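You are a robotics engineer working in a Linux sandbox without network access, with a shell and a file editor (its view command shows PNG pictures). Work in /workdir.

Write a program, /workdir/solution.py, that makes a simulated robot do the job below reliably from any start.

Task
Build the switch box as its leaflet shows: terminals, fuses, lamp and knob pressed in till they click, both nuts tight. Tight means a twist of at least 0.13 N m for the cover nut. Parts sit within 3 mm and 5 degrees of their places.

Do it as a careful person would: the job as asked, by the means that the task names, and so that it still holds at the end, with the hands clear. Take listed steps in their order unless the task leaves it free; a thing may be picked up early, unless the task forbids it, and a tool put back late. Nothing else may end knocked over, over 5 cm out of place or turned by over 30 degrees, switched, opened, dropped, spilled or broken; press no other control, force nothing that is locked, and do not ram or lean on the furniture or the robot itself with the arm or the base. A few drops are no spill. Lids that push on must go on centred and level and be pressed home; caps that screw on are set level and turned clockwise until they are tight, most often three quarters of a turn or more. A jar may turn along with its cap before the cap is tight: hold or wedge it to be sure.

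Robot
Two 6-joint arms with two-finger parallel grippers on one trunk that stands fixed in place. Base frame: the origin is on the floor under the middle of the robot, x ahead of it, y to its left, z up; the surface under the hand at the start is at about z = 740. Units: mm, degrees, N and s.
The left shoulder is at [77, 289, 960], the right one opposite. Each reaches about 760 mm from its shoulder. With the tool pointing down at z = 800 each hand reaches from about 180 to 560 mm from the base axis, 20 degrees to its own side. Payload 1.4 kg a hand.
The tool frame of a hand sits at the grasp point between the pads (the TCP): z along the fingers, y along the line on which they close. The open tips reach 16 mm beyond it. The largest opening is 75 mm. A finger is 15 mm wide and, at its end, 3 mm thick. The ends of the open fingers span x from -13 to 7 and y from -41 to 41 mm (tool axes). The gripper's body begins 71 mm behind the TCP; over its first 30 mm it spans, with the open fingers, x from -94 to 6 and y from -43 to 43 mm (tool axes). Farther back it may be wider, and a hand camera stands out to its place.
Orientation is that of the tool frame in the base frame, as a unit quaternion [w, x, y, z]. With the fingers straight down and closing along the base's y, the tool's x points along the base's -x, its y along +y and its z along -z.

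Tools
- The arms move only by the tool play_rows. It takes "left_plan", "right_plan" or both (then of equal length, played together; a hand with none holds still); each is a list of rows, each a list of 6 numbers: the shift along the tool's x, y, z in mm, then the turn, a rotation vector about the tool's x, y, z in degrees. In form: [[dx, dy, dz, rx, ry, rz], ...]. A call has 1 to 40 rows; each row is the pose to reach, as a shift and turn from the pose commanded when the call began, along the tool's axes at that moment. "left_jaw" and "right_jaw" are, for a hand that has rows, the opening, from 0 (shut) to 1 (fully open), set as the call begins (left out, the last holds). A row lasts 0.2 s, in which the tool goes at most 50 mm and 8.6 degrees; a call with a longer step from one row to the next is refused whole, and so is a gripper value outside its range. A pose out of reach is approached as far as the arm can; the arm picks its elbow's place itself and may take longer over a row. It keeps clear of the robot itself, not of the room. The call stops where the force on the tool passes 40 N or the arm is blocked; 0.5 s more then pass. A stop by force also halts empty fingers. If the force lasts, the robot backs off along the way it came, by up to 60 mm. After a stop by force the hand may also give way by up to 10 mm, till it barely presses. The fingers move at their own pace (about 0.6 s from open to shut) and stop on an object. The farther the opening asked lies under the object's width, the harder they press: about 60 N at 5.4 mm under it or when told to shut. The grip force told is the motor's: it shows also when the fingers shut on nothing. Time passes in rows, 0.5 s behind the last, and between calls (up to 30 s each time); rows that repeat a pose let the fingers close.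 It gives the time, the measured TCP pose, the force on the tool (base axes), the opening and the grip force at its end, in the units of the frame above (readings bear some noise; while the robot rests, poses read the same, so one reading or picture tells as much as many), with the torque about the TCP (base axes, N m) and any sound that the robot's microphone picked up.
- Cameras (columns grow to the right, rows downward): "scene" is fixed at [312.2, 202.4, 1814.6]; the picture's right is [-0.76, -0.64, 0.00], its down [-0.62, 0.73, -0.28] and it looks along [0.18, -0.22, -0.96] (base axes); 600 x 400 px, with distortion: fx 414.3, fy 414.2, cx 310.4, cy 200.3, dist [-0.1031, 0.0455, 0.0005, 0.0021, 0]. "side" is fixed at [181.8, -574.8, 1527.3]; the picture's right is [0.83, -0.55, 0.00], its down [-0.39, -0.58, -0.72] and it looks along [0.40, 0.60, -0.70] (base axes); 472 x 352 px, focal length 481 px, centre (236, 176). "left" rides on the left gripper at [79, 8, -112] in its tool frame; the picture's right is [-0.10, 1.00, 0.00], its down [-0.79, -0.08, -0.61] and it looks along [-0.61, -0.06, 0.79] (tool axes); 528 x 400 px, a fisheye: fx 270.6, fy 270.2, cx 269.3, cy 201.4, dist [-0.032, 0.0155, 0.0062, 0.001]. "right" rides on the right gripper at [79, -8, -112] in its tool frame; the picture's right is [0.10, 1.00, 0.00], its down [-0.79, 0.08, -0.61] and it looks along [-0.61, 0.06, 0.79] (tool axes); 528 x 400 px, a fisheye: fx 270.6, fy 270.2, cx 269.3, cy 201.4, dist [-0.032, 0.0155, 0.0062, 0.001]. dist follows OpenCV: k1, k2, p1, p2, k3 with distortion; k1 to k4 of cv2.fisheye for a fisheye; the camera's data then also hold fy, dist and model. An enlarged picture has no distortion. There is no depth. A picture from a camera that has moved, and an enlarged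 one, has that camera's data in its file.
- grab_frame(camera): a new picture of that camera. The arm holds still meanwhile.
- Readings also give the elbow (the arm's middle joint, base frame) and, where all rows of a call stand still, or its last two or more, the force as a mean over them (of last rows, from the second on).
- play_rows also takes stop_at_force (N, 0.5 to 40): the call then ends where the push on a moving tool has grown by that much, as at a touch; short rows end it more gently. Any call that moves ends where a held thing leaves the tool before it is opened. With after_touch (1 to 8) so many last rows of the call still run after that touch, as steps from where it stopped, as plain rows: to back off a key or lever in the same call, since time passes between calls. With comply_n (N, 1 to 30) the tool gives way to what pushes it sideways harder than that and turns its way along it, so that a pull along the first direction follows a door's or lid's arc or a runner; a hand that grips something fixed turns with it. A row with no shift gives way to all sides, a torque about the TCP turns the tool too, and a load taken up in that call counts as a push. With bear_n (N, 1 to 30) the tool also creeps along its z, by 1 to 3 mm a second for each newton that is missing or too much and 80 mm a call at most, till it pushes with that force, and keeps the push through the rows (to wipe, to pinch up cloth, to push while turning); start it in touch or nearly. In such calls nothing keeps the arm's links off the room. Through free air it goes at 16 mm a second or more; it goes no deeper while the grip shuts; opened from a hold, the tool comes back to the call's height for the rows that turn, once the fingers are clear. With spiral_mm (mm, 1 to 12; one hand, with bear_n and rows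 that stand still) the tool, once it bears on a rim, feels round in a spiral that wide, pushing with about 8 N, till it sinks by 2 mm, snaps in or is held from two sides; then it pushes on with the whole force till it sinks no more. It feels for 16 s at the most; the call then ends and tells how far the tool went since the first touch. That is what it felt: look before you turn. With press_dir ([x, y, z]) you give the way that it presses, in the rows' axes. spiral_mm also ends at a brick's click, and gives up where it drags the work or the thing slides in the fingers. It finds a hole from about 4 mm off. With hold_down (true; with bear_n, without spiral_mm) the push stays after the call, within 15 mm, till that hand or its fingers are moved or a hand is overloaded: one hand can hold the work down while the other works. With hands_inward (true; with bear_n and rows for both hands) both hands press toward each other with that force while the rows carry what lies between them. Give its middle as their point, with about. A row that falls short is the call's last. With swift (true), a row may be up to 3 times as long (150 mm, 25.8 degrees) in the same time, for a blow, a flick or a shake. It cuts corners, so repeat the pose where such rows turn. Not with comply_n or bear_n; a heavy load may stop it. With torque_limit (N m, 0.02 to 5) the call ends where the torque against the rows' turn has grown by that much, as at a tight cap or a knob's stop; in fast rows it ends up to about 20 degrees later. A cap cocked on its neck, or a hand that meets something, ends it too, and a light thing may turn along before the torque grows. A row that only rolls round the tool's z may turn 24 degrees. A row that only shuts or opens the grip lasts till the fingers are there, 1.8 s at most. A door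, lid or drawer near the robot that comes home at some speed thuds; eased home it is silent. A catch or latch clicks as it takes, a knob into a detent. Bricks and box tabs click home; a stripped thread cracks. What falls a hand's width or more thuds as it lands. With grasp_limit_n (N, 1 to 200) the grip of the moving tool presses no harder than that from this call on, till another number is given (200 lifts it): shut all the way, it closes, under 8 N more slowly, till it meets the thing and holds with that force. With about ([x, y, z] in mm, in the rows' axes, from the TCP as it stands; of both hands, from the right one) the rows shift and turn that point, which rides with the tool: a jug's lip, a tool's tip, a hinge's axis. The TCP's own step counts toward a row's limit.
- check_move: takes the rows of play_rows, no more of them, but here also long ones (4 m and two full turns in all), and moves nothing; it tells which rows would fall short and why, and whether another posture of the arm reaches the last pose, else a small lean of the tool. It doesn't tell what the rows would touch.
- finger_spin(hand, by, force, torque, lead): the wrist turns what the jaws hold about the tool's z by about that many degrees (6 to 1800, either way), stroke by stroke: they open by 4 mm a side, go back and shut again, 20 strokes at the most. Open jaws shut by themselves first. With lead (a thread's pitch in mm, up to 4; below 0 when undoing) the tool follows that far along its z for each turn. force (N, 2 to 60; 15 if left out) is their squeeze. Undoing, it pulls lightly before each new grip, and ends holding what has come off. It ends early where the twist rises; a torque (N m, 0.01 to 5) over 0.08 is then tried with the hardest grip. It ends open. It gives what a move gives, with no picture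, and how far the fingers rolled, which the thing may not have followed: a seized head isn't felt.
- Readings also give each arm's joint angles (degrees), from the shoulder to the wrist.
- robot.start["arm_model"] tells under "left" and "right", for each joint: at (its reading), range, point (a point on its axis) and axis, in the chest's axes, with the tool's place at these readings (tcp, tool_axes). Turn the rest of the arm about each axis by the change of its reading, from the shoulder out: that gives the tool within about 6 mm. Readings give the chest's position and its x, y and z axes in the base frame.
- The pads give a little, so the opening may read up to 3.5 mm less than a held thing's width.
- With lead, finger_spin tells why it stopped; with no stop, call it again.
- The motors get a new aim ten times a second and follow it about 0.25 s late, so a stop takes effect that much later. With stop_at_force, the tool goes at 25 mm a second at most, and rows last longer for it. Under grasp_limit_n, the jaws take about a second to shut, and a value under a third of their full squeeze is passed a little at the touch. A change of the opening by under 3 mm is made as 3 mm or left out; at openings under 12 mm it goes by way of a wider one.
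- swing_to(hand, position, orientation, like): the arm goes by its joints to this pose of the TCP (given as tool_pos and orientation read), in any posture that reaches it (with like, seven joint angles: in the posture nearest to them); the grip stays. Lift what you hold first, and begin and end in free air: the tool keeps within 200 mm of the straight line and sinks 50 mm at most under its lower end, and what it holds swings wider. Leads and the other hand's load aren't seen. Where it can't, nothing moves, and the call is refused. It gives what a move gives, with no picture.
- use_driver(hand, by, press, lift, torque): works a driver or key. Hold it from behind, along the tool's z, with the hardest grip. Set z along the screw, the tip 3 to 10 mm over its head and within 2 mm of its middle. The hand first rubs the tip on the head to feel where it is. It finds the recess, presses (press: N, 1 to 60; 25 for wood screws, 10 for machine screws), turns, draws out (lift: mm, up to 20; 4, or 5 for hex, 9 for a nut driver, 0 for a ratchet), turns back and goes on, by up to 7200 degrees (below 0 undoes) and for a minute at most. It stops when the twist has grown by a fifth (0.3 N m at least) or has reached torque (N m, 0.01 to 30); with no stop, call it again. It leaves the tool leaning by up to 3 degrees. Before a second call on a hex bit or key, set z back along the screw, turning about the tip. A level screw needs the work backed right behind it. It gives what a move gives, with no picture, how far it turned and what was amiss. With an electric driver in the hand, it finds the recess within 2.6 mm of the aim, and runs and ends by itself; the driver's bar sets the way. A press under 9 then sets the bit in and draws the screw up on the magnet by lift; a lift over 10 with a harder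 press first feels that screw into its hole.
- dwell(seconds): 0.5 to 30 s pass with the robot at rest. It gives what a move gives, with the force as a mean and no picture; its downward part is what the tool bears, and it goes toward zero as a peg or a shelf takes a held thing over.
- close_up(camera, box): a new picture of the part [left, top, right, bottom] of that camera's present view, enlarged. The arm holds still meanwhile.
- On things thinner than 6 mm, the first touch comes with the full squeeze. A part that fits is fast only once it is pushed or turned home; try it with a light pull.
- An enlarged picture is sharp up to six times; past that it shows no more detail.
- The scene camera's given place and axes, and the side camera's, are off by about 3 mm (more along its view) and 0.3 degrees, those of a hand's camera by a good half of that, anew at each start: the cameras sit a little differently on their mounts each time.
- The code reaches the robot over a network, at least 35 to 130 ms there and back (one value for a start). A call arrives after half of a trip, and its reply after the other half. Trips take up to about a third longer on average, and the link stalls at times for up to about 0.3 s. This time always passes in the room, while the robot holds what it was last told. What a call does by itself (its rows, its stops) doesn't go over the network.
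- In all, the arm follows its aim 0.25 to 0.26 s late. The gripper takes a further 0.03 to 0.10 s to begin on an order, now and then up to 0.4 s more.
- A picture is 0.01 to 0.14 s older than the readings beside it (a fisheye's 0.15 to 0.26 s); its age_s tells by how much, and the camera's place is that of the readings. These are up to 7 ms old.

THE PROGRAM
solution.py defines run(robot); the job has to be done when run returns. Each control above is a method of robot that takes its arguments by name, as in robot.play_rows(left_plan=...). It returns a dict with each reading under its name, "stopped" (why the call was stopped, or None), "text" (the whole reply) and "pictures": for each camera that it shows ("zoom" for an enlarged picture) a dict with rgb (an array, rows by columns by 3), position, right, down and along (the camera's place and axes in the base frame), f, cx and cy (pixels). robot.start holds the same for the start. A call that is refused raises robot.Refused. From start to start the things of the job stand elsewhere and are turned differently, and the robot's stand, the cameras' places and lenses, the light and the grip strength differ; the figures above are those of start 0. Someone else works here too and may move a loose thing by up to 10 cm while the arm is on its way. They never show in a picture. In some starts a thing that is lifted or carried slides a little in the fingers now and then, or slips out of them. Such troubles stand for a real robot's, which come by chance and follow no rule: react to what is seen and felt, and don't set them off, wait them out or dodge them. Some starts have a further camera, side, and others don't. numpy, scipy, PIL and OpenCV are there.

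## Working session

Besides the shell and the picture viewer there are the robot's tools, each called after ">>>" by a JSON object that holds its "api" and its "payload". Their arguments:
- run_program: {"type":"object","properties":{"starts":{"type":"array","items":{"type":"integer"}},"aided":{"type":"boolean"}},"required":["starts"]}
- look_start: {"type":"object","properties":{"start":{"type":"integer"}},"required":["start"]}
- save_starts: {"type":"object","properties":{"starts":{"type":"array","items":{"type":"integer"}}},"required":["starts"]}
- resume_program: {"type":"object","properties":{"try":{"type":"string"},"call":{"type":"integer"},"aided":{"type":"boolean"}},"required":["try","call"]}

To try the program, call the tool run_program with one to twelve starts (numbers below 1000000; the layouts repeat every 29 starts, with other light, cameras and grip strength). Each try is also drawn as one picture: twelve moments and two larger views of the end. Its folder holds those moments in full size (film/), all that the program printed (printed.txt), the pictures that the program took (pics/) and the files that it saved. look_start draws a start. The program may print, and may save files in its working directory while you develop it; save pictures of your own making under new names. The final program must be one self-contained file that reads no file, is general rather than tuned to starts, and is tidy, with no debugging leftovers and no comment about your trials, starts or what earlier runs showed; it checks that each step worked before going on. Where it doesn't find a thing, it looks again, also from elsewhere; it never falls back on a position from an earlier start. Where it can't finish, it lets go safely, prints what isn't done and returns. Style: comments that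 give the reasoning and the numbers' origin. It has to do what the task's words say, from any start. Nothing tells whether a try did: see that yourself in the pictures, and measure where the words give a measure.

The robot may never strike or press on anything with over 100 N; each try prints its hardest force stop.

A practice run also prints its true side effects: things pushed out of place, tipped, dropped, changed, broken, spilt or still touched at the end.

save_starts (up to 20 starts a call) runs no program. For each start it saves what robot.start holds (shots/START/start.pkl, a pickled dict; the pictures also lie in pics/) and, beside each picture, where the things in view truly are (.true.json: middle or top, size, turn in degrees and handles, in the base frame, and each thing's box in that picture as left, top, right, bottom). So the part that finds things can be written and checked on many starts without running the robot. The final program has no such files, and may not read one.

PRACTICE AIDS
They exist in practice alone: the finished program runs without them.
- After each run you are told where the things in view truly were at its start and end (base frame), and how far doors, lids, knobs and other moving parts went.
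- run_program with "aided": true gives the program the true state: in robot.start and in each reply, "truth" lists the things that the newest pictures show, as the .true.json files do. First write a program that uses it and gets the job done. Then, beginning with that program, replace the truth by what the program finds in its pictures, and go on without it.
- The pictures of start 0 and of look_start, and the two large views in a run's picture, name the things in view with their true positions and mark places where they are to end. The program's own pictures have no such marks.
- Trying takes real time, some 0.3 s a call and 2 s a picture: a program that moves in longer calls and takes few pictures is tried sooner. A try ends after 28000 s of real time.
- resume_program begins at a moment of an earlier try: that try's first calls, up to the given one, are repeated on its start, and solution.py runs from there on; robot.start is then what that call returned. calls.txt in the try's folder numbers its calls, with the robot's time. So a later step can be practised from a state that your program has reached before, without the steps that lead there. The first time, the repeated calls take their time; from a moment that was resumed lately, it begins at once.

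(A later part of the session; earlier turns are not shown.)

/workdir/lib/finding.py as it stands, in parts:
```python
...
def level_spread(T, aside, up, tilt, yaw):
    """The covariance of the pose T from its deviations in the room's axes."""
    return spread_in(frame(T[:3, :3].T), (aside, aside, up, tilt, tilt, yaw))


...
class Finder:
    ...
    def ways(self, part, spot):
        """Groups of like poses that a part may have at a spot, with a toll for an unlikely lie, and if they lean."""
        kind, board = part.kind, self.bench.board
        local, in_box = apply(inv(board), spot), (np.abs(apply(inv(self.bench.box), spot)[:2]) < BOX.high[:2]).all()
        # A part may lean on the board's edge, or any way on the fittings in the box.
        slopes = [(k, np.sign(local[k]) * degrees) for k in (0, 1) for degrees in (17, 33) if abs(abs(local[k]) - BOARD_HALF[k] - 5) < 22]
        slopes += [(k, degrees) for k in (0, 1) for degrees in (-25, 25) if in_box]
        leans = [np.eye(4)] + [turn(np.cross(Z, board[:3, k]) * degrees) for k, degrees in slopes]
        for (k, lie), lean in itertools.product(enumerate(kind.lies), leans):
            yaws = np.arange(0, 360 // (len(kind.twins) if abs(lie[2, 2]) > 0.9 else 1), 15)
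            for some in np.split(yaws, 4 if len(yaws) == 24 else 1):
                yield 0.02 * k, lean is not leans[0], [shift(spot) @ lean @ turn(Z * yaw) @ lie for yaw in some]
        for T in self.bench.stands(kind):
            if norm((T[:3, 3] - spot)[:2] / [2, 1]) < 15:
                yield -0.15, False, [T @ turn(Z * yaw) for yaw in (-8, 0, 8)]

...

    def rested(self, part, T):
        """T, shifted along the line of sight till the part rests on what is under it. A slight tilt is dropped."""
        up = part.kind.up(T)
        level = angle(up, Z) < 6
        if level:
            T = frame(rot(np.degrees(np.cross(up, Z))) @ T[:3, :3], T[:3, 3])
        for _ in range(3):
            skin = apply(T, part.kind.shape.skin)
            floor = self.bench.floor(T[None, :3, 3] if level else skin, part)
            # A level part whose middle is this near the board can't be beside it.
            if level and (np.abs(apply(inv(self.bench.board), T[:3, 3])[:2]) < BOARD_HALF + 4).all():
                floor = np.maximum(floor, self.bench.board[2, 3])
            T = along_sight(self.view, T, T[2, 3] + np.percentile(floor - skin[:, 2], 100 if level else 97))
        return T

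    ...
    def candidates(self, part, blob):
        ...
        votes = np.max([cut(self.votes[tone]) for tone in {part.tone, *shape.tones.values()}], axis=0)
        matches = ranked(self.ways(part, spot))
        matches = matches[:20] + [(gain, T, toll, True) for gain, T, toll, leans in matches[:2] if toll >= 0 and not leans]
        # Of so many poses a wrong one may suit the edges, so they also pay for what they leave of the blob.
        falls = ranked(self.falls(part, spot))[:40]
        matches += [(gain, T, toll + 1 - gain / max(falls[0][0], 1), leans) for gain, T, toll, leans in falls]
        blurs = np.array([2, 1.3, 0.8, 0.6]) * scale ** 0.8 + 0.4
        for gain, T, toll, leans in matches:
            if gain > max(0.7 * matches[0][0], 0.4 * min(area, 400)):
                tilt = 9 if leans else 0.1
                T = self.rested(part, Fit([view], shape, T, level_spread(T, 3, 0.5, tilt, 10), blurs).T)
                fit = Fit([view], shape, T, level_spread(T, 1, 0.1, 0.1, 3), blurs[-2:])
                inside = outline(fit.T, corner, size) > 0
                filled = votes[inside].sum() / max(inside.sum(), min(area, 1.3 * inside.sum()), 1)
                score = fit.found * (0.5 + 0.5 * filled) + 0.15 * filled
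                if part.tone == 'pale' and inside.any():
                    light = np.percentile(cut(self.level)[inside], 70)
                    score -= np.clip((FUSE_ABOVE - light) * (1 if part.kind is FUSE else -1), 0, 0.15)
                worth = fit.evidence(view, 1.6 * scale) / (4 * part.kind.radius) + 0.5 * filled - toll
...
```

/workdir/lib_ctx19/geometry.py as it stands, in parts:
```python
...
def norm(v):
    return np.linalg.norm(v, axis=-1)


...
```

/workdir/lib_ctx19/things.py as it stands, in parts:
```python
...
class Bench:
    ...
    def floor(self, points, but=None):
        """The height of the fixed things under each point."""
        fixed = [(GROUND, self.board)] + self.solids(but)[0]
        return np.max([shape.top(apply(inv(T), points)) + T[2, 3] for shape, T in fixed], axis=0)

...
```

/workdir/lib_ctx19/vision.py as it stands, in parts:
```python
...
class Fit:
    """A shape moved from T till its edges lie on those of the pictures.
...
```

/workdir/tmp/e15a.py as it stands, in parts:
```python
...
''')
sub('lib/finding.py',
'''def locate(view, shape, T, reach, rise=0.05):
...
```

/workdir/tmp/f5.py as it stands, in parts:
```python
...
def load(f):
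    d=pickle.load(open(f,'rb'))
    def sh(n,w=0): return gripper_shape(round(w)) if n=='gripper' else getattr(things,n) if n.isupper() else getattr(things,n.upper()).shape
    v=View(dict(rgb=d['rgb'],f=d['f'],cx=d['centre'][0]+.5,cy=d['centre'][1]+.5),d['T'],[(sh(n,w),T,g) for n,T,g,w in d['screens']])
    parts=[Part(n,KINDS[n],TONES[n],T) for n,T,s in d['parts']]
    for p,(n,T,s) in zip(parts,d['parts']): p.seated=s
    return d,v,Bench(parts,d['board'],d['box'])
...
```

```bash
cd /workdir; python3 - <<'E'
s=open('lib/finding.py').read()
s=s.replace("""    def rested(self, part, T):
        \"\"\"T, shifted along the line of sight till the part rests on what is under it. A slight tilt is dropped.\"\"\"
""","""    def rested(self, part, T, perched):
        \"\"\"T, shifted along the line of sight till the part rests on what is under it. A slight tilt is dropped.

        A level part rests on what is under its middle, unless it is `perched` on what is under its ends.\"\"\"
""")
s=s.replace("floor = self.bench.floor(T[None, :3, 3] if level else skin, part)","floor = self.bench.floor(T[None, :3, 3] if level and not perched else skin, part)")
s=s.replace("T = self.rested(part, Fit([view], shape, T, level_spread(T, 3, 0.5, tilt, 10), blurs).T)","T = self.rested(part, Fit([view], shape, T, level_spread(T, 3, 0.5, tilt, 10), blurs).T, leans and self.close)")
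s=s.replace("if norm((T[:3, 3] - spot)[:2] / [2, 1]) < 15:","if norm((T[:3, 3] - spot)[:2] / [2, 1]) < (35 if self.close else 15):")
open('lib/finding.py','w').write(s)
E
time python3 tmp/f5.py -t runs/071*/data/*.pkl; grep -n "found" tmp/trace.txt | head -70; cat exp/drop.py
```

```text
071/001 seek pilot lam 2s [556.0, -225.0, 768.0] 0 err [-1.  0.  6.] 27 BAD
071/002 drop grey term 3s [540.0, -70.0, 765.0] 98 err [ 2.  3. -3.] -2 
071/003 drop grey term 3s [542.0, -180.0, 772.0] 93 err [ 1.  1. -1.] -3 
071/004 seek grey term 10s [542.0, -180.0, 772.0] 93 err [ 1.  1. -1.] -3 
071/005 seek grey term 9s [542.0, -180.0, 772.0] 93 err [ 1.  0. -1.] -3 
071/006 seek grey term 10s [542.0, -180.0, 772.0] 93 err [ 1.  0. -1.] -3 
071/007 drop grey term 10s [540.0, -135.0, 759.0] 90 err [-1.  0.  0.] 0 
071/008 drop fuse carr 3s [534.0, -186.0, 769.0] 90 err [-0.  0. -1.] 2 
071/009 drop fuse carr 7s [538.0, -74.0, 766.0] 180 err [1. 0. 0.] 0 
071/010 drop fuse carr 7s [553.0, -132.0, 761.0] 90 err [-0.  1.  0.] 0 
50:[ 3s] found pilot lamp 0.38 0.67 [ 558.8  -223.99  774.14    0.08    0.45    0.89] [0.67] 
109:[ 6s] found grey terminal 0.72 0.56 [545.45 -66.74 762.25  -0.16   0.98  -0.11] [0.56] 
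158:[ 9s] found grey terminal 0.91 0.76 [ 546.48 -178.46  771.01   -0.      1.     -0.  ] [0.76] 
367:[ 18s] found grey terminal 0.99 0.69 [ 546.45 -178.59  771.01    0.      1.     -0.  ] [0.69] 
527:[ 28s] found grey terminal 1.05 0.69 [ 546.55 -179.09  771.01    0.      1.     -0.  ] [0.69] 
688:[ 37s] found grey terminal 1.08 0.68 [ 546.75 -179.06  771.01    0.      1.     -0.  ] [0.68] 
860:[ 47s] found grey terminal 0.95 0.62 [ 542.87 -134.08  759.     -0.      1.      0.  ] [0.62] 
908:[ 50s] found fuse carrier 0.83 0.86 [ 537.62 -184.94  768.49    0.38    0.92   -0.03] [0.86] 
1010:[ 57s] found fuse carrier 0.81 0.62 [542.31 -73.29 766.01   0.    -0.    -1.  ] [0.62] 
1118:[ 63s] found fuse carrier 0.81 0.70 [ 556.34 -130.29  761.01    0.      1.     -0.  ] [0.7] 
"""Dev: lets parts fall on the fixtures' edges from a low height and sees whether they are found and taken again."""
import sys,os,pickle,time;sys.path.insert(0,'/workdir/snap')
import job,hands,finding,tracing,numpy as np
from job import *
from tracing import *
DROPS=3
ORDER=[2,3,0,5,7,10]
class Next(BaseException): pass
def truth(name=None):
    t=S['robot'].truth or []
    t=t if isinstance(t,list) else t['things']
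    return [x for x in t if name in (None,x['name'])]
def brief(name): return [(x['centre'],x['yaw'],x['tilt']) for x in truth(name)]
def save(j,view,tag):
    os.makedirs('data',exist_ok=True);n=len(os.listdir('data'));b=j.bench
    import things
    names={id(getattr(things,k)):k for k in('BOX','FIXTURES')};names.update({id(k.shape):k.name for k in vars(things).values() if type(k).__name__=='Kind'})
    pickle.dump(dict(tag=tag,rgb=view.rgb,f=view.f,centre=view.centre,T=view.T,
        screens=[(names.get(id(sh),'gripper'),T,g,2*(abs(sh.hulls[0][0,1])-.4)) for sh,T,g in view.screens],board=b.board,box=b.box,
        parts=[(p.name,p.T,p.seated) for p in b.parts],truth=truth()),open(f'data/{n:03d}.pkl','wb'))
def run(robot):
    r=Counting(robot);j=Job(r);b=j.bench;rng=np.random.default_rng(int(abs(robot.start['left_tool_pos'][0])*1000))
    D=dict(n=0,at=None)
    def drop(h,*a):
        part,arm=h.part,h.arm;D['n']+=1;last=D['n']>DROPS
        print('  taken',flush=True)
        for k in range(3000):
            if last: spot=b.free_spots(part)[0][:3,3] if k==0 else spot
            elif arm.hand=='right' or k<1500:
                x,y=[*NESTS,*NESTS,LAMP_RING][rng.integers(5)]
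                spot=apply(b.board,(x+rng.uniform(-28,15),y+rng.choice([-1,1])*rng.uniform(10,17),0))
            else: spot=apply(b.board,(COVER_REST[0]-62+rng.uniform(-4,2),COVER_REST[1]+rng.uniform(-60,60),0))
            T=pointing(spot,heading(spot-BASE[arm.hand]),rng.uniform(5,40))@turn(Z*rng.uniform(-100,100))
            pts=apply(T@h.grip,part.kind.shape.skin)
            T=shift(np.r_[spot[:2]-(T@h.grip)[:2,3],b.board[2,3]+(6 if last else 19)-pts[:,2].min()])@T
            if arm.room(T)>4 and h.clearance(T,h.width+14)>2: break
        else: print('  no place');h.put_back();raise Next
        h.hover(T);arm.go(T);arm.load=0,None;arm.jaws(h.width+14);h.part=None;h.rise()
        part.T=None
        for hand in j.hands.values(): hand.withdraw()
        if last: j.survey();raise Next
        view=h.look_over(spot,125);save(j,view,('drop',part.name,spot));print('DROP',part.name,[x for x in brief(part.name) if norm(np.subtract(x[0],spot))<70],flush=True)
        raise Mishap('dropped')
    hands.Hand.lay=drop;hands.Hand.insert=drop
    fm=Job.find_missing
    def find_missing(self,view,spot,ghosts=(),close=False):
        miss=self.missing()
        if len(miss)<4: save(self,view,('seek',[p.name for p in miss],spot))
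        t=time.time();fm(self,view,spot,ghosts,close)
        if close and len(miss)<4: print('   seek',f'{time.time()-t:.0f}s',[(p.name[:5],None if p.T is None else (p.T[:3,3].round(),round(angle(p.T[:3,2],Z)))) for p in miss],flush=True)
    Job.find_missing=find_missing
    j.prepare();t0=time.time()
    for k in ORDER:
        p,seat=j.steps[k];D['n']=0
        try: print('GAVE UP',j.install(p.name,seat),brief(p.name));j.recover()
        except Next: pass
        if time.time()-t0>780: break
real	1m4.100s
user	1m2.981s
sys	0m0.522s
```

View /workdir/tmp/m.png

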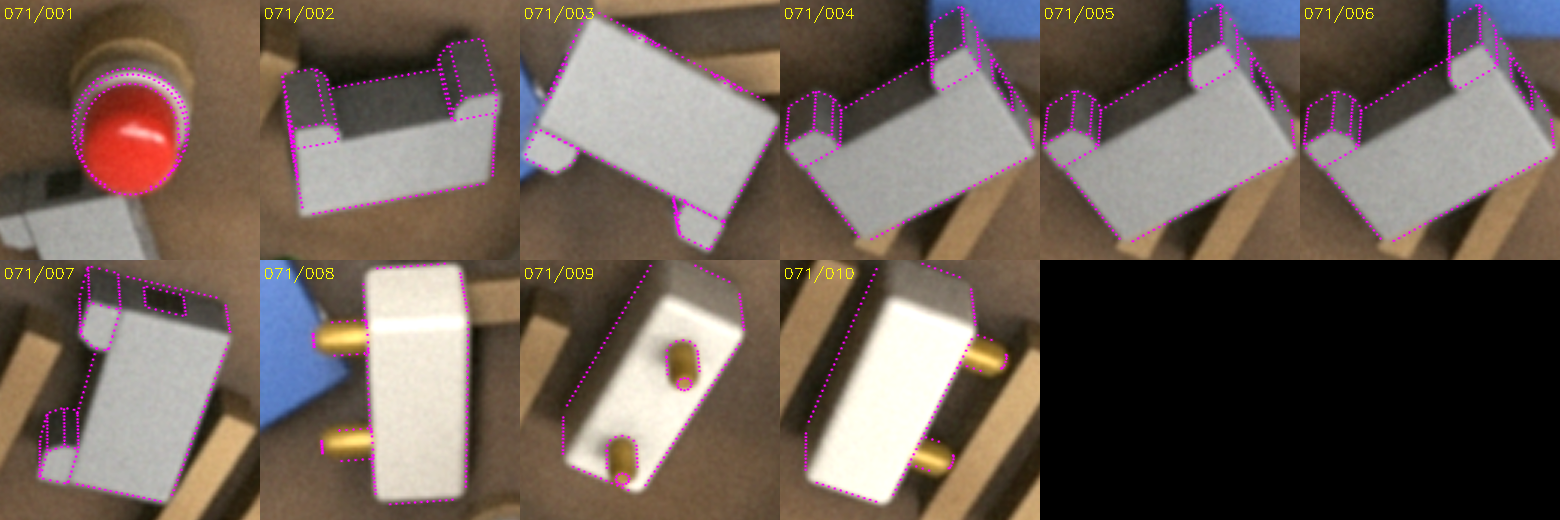

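```bash
cd /workdir; python3 - <<'E'
s=open('lib/finding.py').read()
s=s.replace("            if gain > max(0.7 * matches[0][0], 0.4 * min(area, 400)):","            if gain > max(0.7 * matches[0][0], 0.4 * min(area, 400)) or self.close and toll < 0:     # a fixture hides a part's foot")
open('lib/finding.py','w').write(s)
E
time python3 tmp/f5.py -t runs/071*/data/001.pkl; grep -n "found\|-0.15" tmp/trace.txt | head; ls runs/070_start309; grep -n "" runs/070_start309/calls.txt | sed -n 170,205p | cut -c1-150
```

```text
071/001 pilot lamp MISSED [556.0, -225.0, 768.0] 0
5:[ 2s]   cand pilot lamp [ 562.8  -223.61  767.99] [0. 0. 1.] 196.48 -0.15 False 0.52 0.36 0.41 0.46 
calls.txt
film
film.png
pics
printed.txt
solution.py
170:170 367.0 s close_up
171:171 369.9 s play_rows
172:172 372.1 s play_rows
173:173 373.3 s play_rows
174:174 374.3 s play_rows
175:175 375.9 s play_rows
176:176 378.1 s play_rows
177:177 381.1 s play_rows
178:178 382.1 s play_rows
179:179 383.1 s play_rows
180:180 385.9 s play_rows
181:181 386.7 s swing_to
182:182 392.9 s play_rows
183:183 393.0 s grab_frame
184:184 393.1 s close_up
185:185 393.2 s close_up
186:186 393.3 s close_up
187:187 393.4 s close_up
188:188 393.5 s close_up
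189:189 393.6 s close_up
190:190 393.8 s close_up
191:191 393.9 s close_up
192:192 394.0 s close_up
193:193 394.1 s close_up
194:194 394.2 s close_up
195:195 394.3 s close_up
196:196 394.4 s close_up
197:197 394.5 s close_up
198:198 394.7 s close_up
199:199 394.8 s close_up
200:200 424.4 s swing_to
201:201 432.3 s play_rows
202:202 432.4 s close_up
203:203 440.4 s play_rows
204:204 440.5 s grab_frame
205:205 440.6 s close_up
real	0m4.535s
user	0m3.629s
sys	0m0.526s
```

```bash
cd /workdir; ls runs/071*/data; head -30 runs/071*/printed.txt | cut -c1-200; python3 - <<'E'
import pickle,glob
for f in sorted(glob.glob('runs/071*/data/*.pkl')):
    d=pickle.load(open(f,'rb'));print(f[-7:],d['tag'],d['T'][:3,3].round())
E
cat runs/070_start309/printed.txt | cut -c1-200 | head -30
```

```text
000.pkl
001.pkl
002.pkl
003.pkl
004.pkl
005.pkl
006.pkl
007.pkl
008.pkl
009.pkl
010.pkl
   seek 0s [('pilot', None)]
   seek 2s [('pilot', (array([ 563., -224.,  768.]), 19))]
  taken
DROP grey terminal [([540.0, -70.0, 765.0], 87.0, 98)]
grey terminal: dropped
  taken
DROP grey terminal [([542.0, -180.0, 772.0], 25.0, 93)]
grey terminal: dropped
grey terminal: the grey terminal is not where it was
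   seek 9s [('grey ', (array([ 554., -175.,  759.]), 90))]
grey terminal: the grey terminal is not where it was
   seek 8s [('grey ', (array([ 554., -176.,  759.]), 90))]
grey terminal: the grey terminal is not where it was
   seek 8s [('grey ', (array([ 550., -174.,  771.]), 90))]
  taken
DROP grey terminal [([540.0, -135.0, 759.0], 73.0, 90)]
grey terminal: dropped
  taken
  taken
DROP fuse carrier [([534.0, -186.0, 769.0], -92.0, 90)]
fuse carrier: dropped
fuse carrier: the fingers meet something at the fuse carrier
  taken
DROP fuse carrier [([538.0, -74.0, 766.0], 89.0, 180)]
fuse carrier: dropped
  taken
DROP fuse carrier [([553.0, -132.0, 761.0], -136.0, 90)]
fuse carrier: dropped
  taken
000.pkl ('seek', ['pilot lamp'], array([ 414.18145956, -218.74776096,  752.00613925])) [ 363. -187. 1051.]
001.pkl ('seek', ['pilot lamp'], array([ 594.18134704, -218.94844372,  751.99086785])) [ 397. -232.  980.]
002.pkl ('drop', 'grey terminal', array([545.69946761, -92.24478172, 751.99694174])) [ 337. -183. 1012.]
003.pkl ('drop', 'grey terminal', array([ 537.51165278, -174.41711717,  751.99752671])) [ 536. -120. 1048.]
004.pkl ('seek', ['grey terminal'], array([ 551.37029508, -185.3868008 ,  759.00295878])) [ 408. -250. 1020.]
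005.pkl ('seek', ['grey terminal'], array([ 553.51686027, -175.34292211,  759.01726646])) [ 410. -241. 1019.]
006.pkl ('seek', ['grey terminal'], array([ 553.50707788, -176.37067127,  759.01794066])) [ 409. -240. 1020.]
007.pkl ('drop', 'grey terminal', array([ 550.05765295, -147.98910521,  751.99744974])) [ 409. -214. 1011.]
008.pkl ('drop', 'fuse carrier', array([ 536.27121603, -179.43477061,  752.00569115])) [ 535. -126. 1047.]
009.pkl ('drop', 'fuse carrier', array([541.55259157, -93.15844964, 752.00965706])) [ 380. -166. 1046.]
010.pkl ('drop', 'fuse carrier', array([ 564.02047765, -150.45365229,  752.00907148])) [ 402. -225. 1046.]
grey terminal: stopped in row 9 (right hand): the held thing left the tool; the commanded pose is now the measured one
grey terminal: the grey terminal is not where it was
grey terminal: no grey terminal is to be seen
grey terminal: no grey terminal is to be seen
grey terminal: no grey terminal is to be seen
grey terminal: the grey terminal is not where it was
grey terminal: the grey terminal is not where it was
grey terminal: no grey terminal is to be seen
grey terminal: the grey terminal is not where it was
grey terminal: no grey terminal is to be seen
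grey terminal: the grey terminal is not where it was
grey terminal: the grey terminal is not where it was
grey terminal: the grey terminal is not where it was
grey terminal: the grey terminal is not where it was
grey terminal: the grey terminal is not where it was
Not done: grey terminal, fuse carrier, fuse carrier, cable grommet, cable grommet, cover panel, cover nut, cover nut, fluted knob, pilot lamp
```

```bash
cd /workdir; cat tmp/f3.py; ls runs | tail -5; nproc
```

```text
import sys;sys.path.insert(0,'/workdir/tmp')
from bundle import *
from finding import *
import tracing,os
want=[int(a) for a in sys.argv[1:] if a.isdigit()];ims=[]
if os.path.exists('trace.txt'): os.remove('trace.txt')
tracing.S['on']=True
crops=[]
def crop(f,c,p,n):
    c=f.project(c);k=3;S=270
    v=View(dict(rgb=cv2.warpAffine(f.rgb,np.array([[k,0,S/2-k*c[0]],[0,k,S/2-k*c[1]]]),(S,S),flags=cv2.INTER_CUBIC),f=f.f*k,cx=(f.centre[0]-c[0])*k+S/2+.5,cy=(f.centre[1]-c[1])*k+S/2+.5),f.T)
    crops.extend([cv2.putText(draw(v,[],1,1.2),str(n),(3,18),0,.6,(255,255,255),1),draw(v,[(p.kind.shape,p.T)] if p.T is not None else [],1,1.2)])
for n,(c,f),th in scenes():
    if want and n not in want: continue
    t0=time.time();tb=truth_bench(th);trace('SCENE',n)
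    bc=locate(c,BOX,shift((520,20,752)),160);board=locate(f,GROUND,bc.T,20,8);dz=752-board.T[2,3];f.T=shift(Z*dz)@f.T;board.T=shift(Z*dz)@board.T;box=locate(f,BOX,board.T,10)
    parts=[Part(p.name,p.kind,p.tone) for p in tb.parts];b=Bench(parts,board.T,box.T)
    cov=locate(f,COVER.shape,b.at(*COVER_REST,15),20);b.cover.T=cov.T;t1=time.time()
    Finder(f,b,[p for p in parts if p.T is None]).find();miss=[p for p in parts if p.T is None]
    off=tb.box@inv(board.T);bad=[]
    for p in parts:
        if p.T is None:
            for t in th:
                if t['name']==p.name: crop(f,apply(inv(off),t['centre']),p,n)
        if p.T is None or p.kind is COVER: continue
        T=off@p.T;t=min([t for t in th if t['name']==p.name],key=lambda t:norm(t['centre']-T[:3,3]))
        d=T[:3,3]-t['centre'];dt=angle(T[:3,2],Z)-t['tilt']
        if norm(d)>3.5 or abs(dt)>7: bad.append(f"{p.name[:9]} d={d.round(0)} tilt {angle(T[:3,2],Z):.0f}/{t['tilt']}");crop(f,apply(inv(off),t['centre']),p,n)
    if bad or miss: print(n,f'{t1-t0:.1f}+{time.time()-t1:.1f}s',f'{dz:.1f} {bc.found:.2f} {box.found:.2f} {board.found:.2f} {cov.found:.2f}',untwist(inv(board.T)@box.T)[[0,1,5]].round(1),'MISSING '+str([p.name for p in miss]) if miss else '',bad,flush=True)
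    f.screens=[]
    if want: ims.append(draw(f,[(p.kind.shape,p.T) for p in parts if p.T is not None]+[(BOX,b.box),(FIXTURES,b.board),(GROUND,b.board)]))
if ims: sheet(ims,1)
if crops: sheet(crops[:36],6,'/workdir/tmp/c.png')
070_start313
070_start314
070_start315
070_start316
071_start19
2
```

```bash
cd /workdir; time python3 tmp/f3.py; grep "found pilot" trace.txt | cut -c1-110; grep -h "found" trace.txt | awk '{print $3,$4}' | head -0
```

```text
[ 9s] found pilot lamp 1.01 0.71 [ 550.44 -224.23  768.     -0.     -0.      1.  ] [0.71] 
[ 16s] found pilot lamp 1.08 0.73 [ 557.77 -276.42  768.      0.     -0.      1.  ] [0.73] 
[ 24s] found pilot lamp 1.13 0.74 [ 558.99 -379.28  768.     -0.     -0.      1.  ] [0.74] 
[ 32s] found pilot lamp 1.09 0.74 [ 555.44 -320.97  768.      0.     -0.      1.  ] [0.74] 
[ 38s] found pilot lamp 1.10 0.76 [ 555.53 -223.45  768.      0.     -0.      1.  ] [0.76] 
[ 48s] found pilot lamp 1.09 0.77 [ 556.44 -330.22  768.     -0.     -0.      1.  ] [0.77] 
[ 55s] found pilot lamp 1.14 0.76 [ 560.91 -323.29  768.      0.      0.      1.  ] [0.76] 
[ 62s] found pilot lamp 1.05 0.74 [ 550.47 -269.81  768.     -0.     -0.      1.  ] [0.74] 
[ 70s] found pilot lamp 1.04 0.72 [ 555.81 -329.26  768.      0.     -0.      1.  ] [0.72] 
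[ 79s] found pilot lamp 1.13 0.74 [ 557.31 -175.7   768.     -0.     -0.      1.  ] [0.74] 
[ 85s] found pilot lamp 1.07 0.77 [ 556.59 -177.12  768.      0.     -0.      1.  ] [0.77] 
[ 92s] found pilot lamp 1.12 0.74 [ 556.72 -383.91  768.      0.     -0.      1.  ] [0.74] 
[ 100s] found pilot lamp 1.07 0.74 [ 553.89 -224.21  768.      0.      0.      1.  ] [0.74] 
[ 107s] found pilot lamp 1.05 0.71 [ 556.4  -178.46  768.      0.      0.      1.  ] [0.71] 
[ 115s] found pilot lamp 1.04 0.74 [ 565.23 -278.16  768.      0.     -0.      1.  ] [0.74] 
[ 123s] found pilot lamp 1.00 0.71 [ 555.6  -174.41  768.      0.     -0.      1.  ] [0.71] 
[ 130s] found pilot lamp 1.13 0.73 [ 556.81 -274.89  768.      0.     -0.      1.  ] [0.73] 
[ 139s] found pilot lamp 1.10 0.81 [ 559.18 -172.39  768.      0.     -0.      1.  ] [0.81] 
[ 149s] found pilot lamp 1.20 0.76 [ 559.43 -224.82  768.      0.     -0.      1.  ] [0.76] 
[ 159s] found pilot lamp 1.10 0.80 [ 556.19 -271.69  768.      0.     -0.      1.  ] [0.8] 
[ 169s] found pilot lamp 1.04 0.73 [ 554.97 -227.21  768.     -0.     -0.      1.  ] [0.73] 
[ 177s] found pilot lamp 1.10 0.78 [ 561.94 -178.48  768.      0.     -0.      1.  ] [0.78] 
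[ 188s] found pilot lamp 1.10 0.73 [ 566.52 -174.78  768.      0.     -0.      1.  ] [0.73] 
[ 195s] found pilot lamp 1.02 0.72 [ 548.83 -329.65  768.     -0.     -0.      1.  ] [0.72] 
[ 202s] found pilot lamp 1.14 0.75 [ 559.55 -380.4   768.      0.     -0.      1.  ] [0.75] 
[ 210s] found pilot lamp 1.10 0.78 [ 551.49 -171.71  768.      0.     -0.      1.  ] [0.78] 
[ 218s] found pilot lamp 1.06 0.75 [ 554.24 -225.54  768.      0.     -0.      1.  ] [0.75] 
[ 224s] found pilot lamp 1.12 0.73 [ 555.93 -277.16  768.     -0.     -0.      1.  ] [0.73] 
[ 232s] found pilot lamp 1.02 0.72 [ 553.67 -222.17  768.      0.     -0.      1.  ] [0.72] 
[ 239s] found pilot lamp 1.13 0.74 [ 559.19 -223.21  768.     -0.     -0.      1.  ] [0.74] 
[ 246s] found pilot lamp 1.05 0.78 [ 552.49 -322.69  768.     -0.     -0.      1.  ] [0.78] 
[ 253s] found pilot lamp 1.07 0.69 [ 559.33 -175.02  768.     -0.     -0.      1.  ] [0.69] 
real	4m14.054s
user	4m7.937s
sys	0m4.640s
```

```bash
cd /workdir; ls runs/071*/pics | head -40; for d in runs/070_start309 runs/*start280 runs/*start251 runs/*start222 runs/071_start19; do echo $d; head -90 $d/calls.txt | awk '{print $4}' | uniq -c | awk '{printf "%s%s ", $1, substr($2,1,5)}'; echo; done
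```

```text
000_left.json
000_left.png
000_right.json
000_right.png
000_scene.json
000_scene.png
000_side.json
000_side.png
003_scene.json
003_scene.png
004_zoom.json
004_zoom.png
005_zoom.json
005_zoom.png
006_zoom.json
006_zoom.png
007_zoom.json
007_zoom.png
008_scene.json
008_scene.png
009_zoom.json
009_zoom.png
010_zoom.json
010_zoom.png
011_zoom.json
011_zoom.png
012_zoom.json
012_zoom.png
013_zoom.json
013_zoom.png
014_zoom.json
014_zoom.png
015_zoom.json
015_zoom.png
016_zoom.json
016_zoom.png
017_zoom.json
017_zoom.png
018_zoom.json
018_zoom.png
runs/070_start309
2swing 1grab_ 4close 1grab_ 16close 1play_ 2close 1play_ 1close 1play_ 1close 1play_ 1close 1play_ 1close 1play_ 1swing 1play_ 2close 1play_ 1close 1play_ 1close 1play_ 1close 1play_ 1close 1play_ 1close 6play_ 1close 6play_ 1swing 1play_ 1close 7play_ 1close 7play_ 1close 6play_ 2close 
runs/058_start280
2swing 1grab_ 4close 1grab_ 23close 1play_ 2close 1play_ 1close 1play_ 1close 1play_ 1close 1play_ 1close 1play_ 1swing 1play_ 2close 1play_ 1close 1play_ 1close 1play_ 1close 1play_ 1close 1play_ 1close 9play_ 1grab_ 23close 
runs/056_start251
2swing 1grab_ 3close 1grab_ 17close 1play_ 2close 1play_ 1close 1play_ 1close 1play_ 1close 1play_ 1close 1play_ 1swing 1play_ 2close 1play_ 1close 1play_ 1close 1play_ 1close 1play_ 1close 1play_ 1close 8play_ 1close 6play_ 1swing 1play_ 1close 8play_ 1close 7play_ 1close 5play_ 
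runs/057_start251
2swing 1grab_ 3close 1grab_ 17close 1play_ 2close 1play_ 1close 1play_ 1close 1play_ 1close 1play_ 1close 1play_ 1swing 1play_ 2close 1play_ 1close 1play_ 1close 1play_ 1close 1play_ 1close 1play_ 1close 8play_ 1close 6play_ 1swing 1play_ 1close 7play_ 1close 7play_ 1close 6play_ 
runs/050_start222
2swing 1grab_ 4close 1grab_ 22close 1play_ 2close 1play_ 1close 1play_ 1close 1play_ 1close 1play_ 1close 1play_ 1swing 1play_ 2close 1play_ 1close 1play_ 1close 1play_ 1close 1play_ 1close 1play_ 1close 6play_ 1close 6play_ 1swing 1play_ 1close 6play_ 1close 7play_ 1close 3play_ 
runs/071_start19
2swing 1grab_ 4close 1grab_ 21close 1play_ 2close 1play_ 1close 1play_ 1close 1play_ 1close 1play_ 1close 1play_ 1swing 1play_ 2close 1play_ 1close 1play_ 1close 1play_ 1close 1play_ 1close 1play_ 1close 1play_ 1close 1play_ 1close 10play_ 1swing 1play_ 1close 1play_ 1grab_ 16close 
```

```bash
cd /workdir; python3 - <<'E'
import cv2,glob,numpy as np
fs=sorted(glob.glob('runs/071*/pics/0*_zoom.png'))
fs=[f for f in fs if 9<=int(f.split('/')[-1][:3])<=29]
ims=[cv2.putText(cv2.resize(cv2.imread(f),(250,167)),f.split('/')[-1][:3],(3,15),0,.5,(0,255,255),1) for f in fs]
while len(ims)%6: ims.append(np.zeros_like(ims[0]))
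cv2.imwrite('tmp/m.png',np.vstack([np.hstack(ims[i:i+6]) for i in range(0,len(ims),6)]))
E
```

```text
(no output)
```

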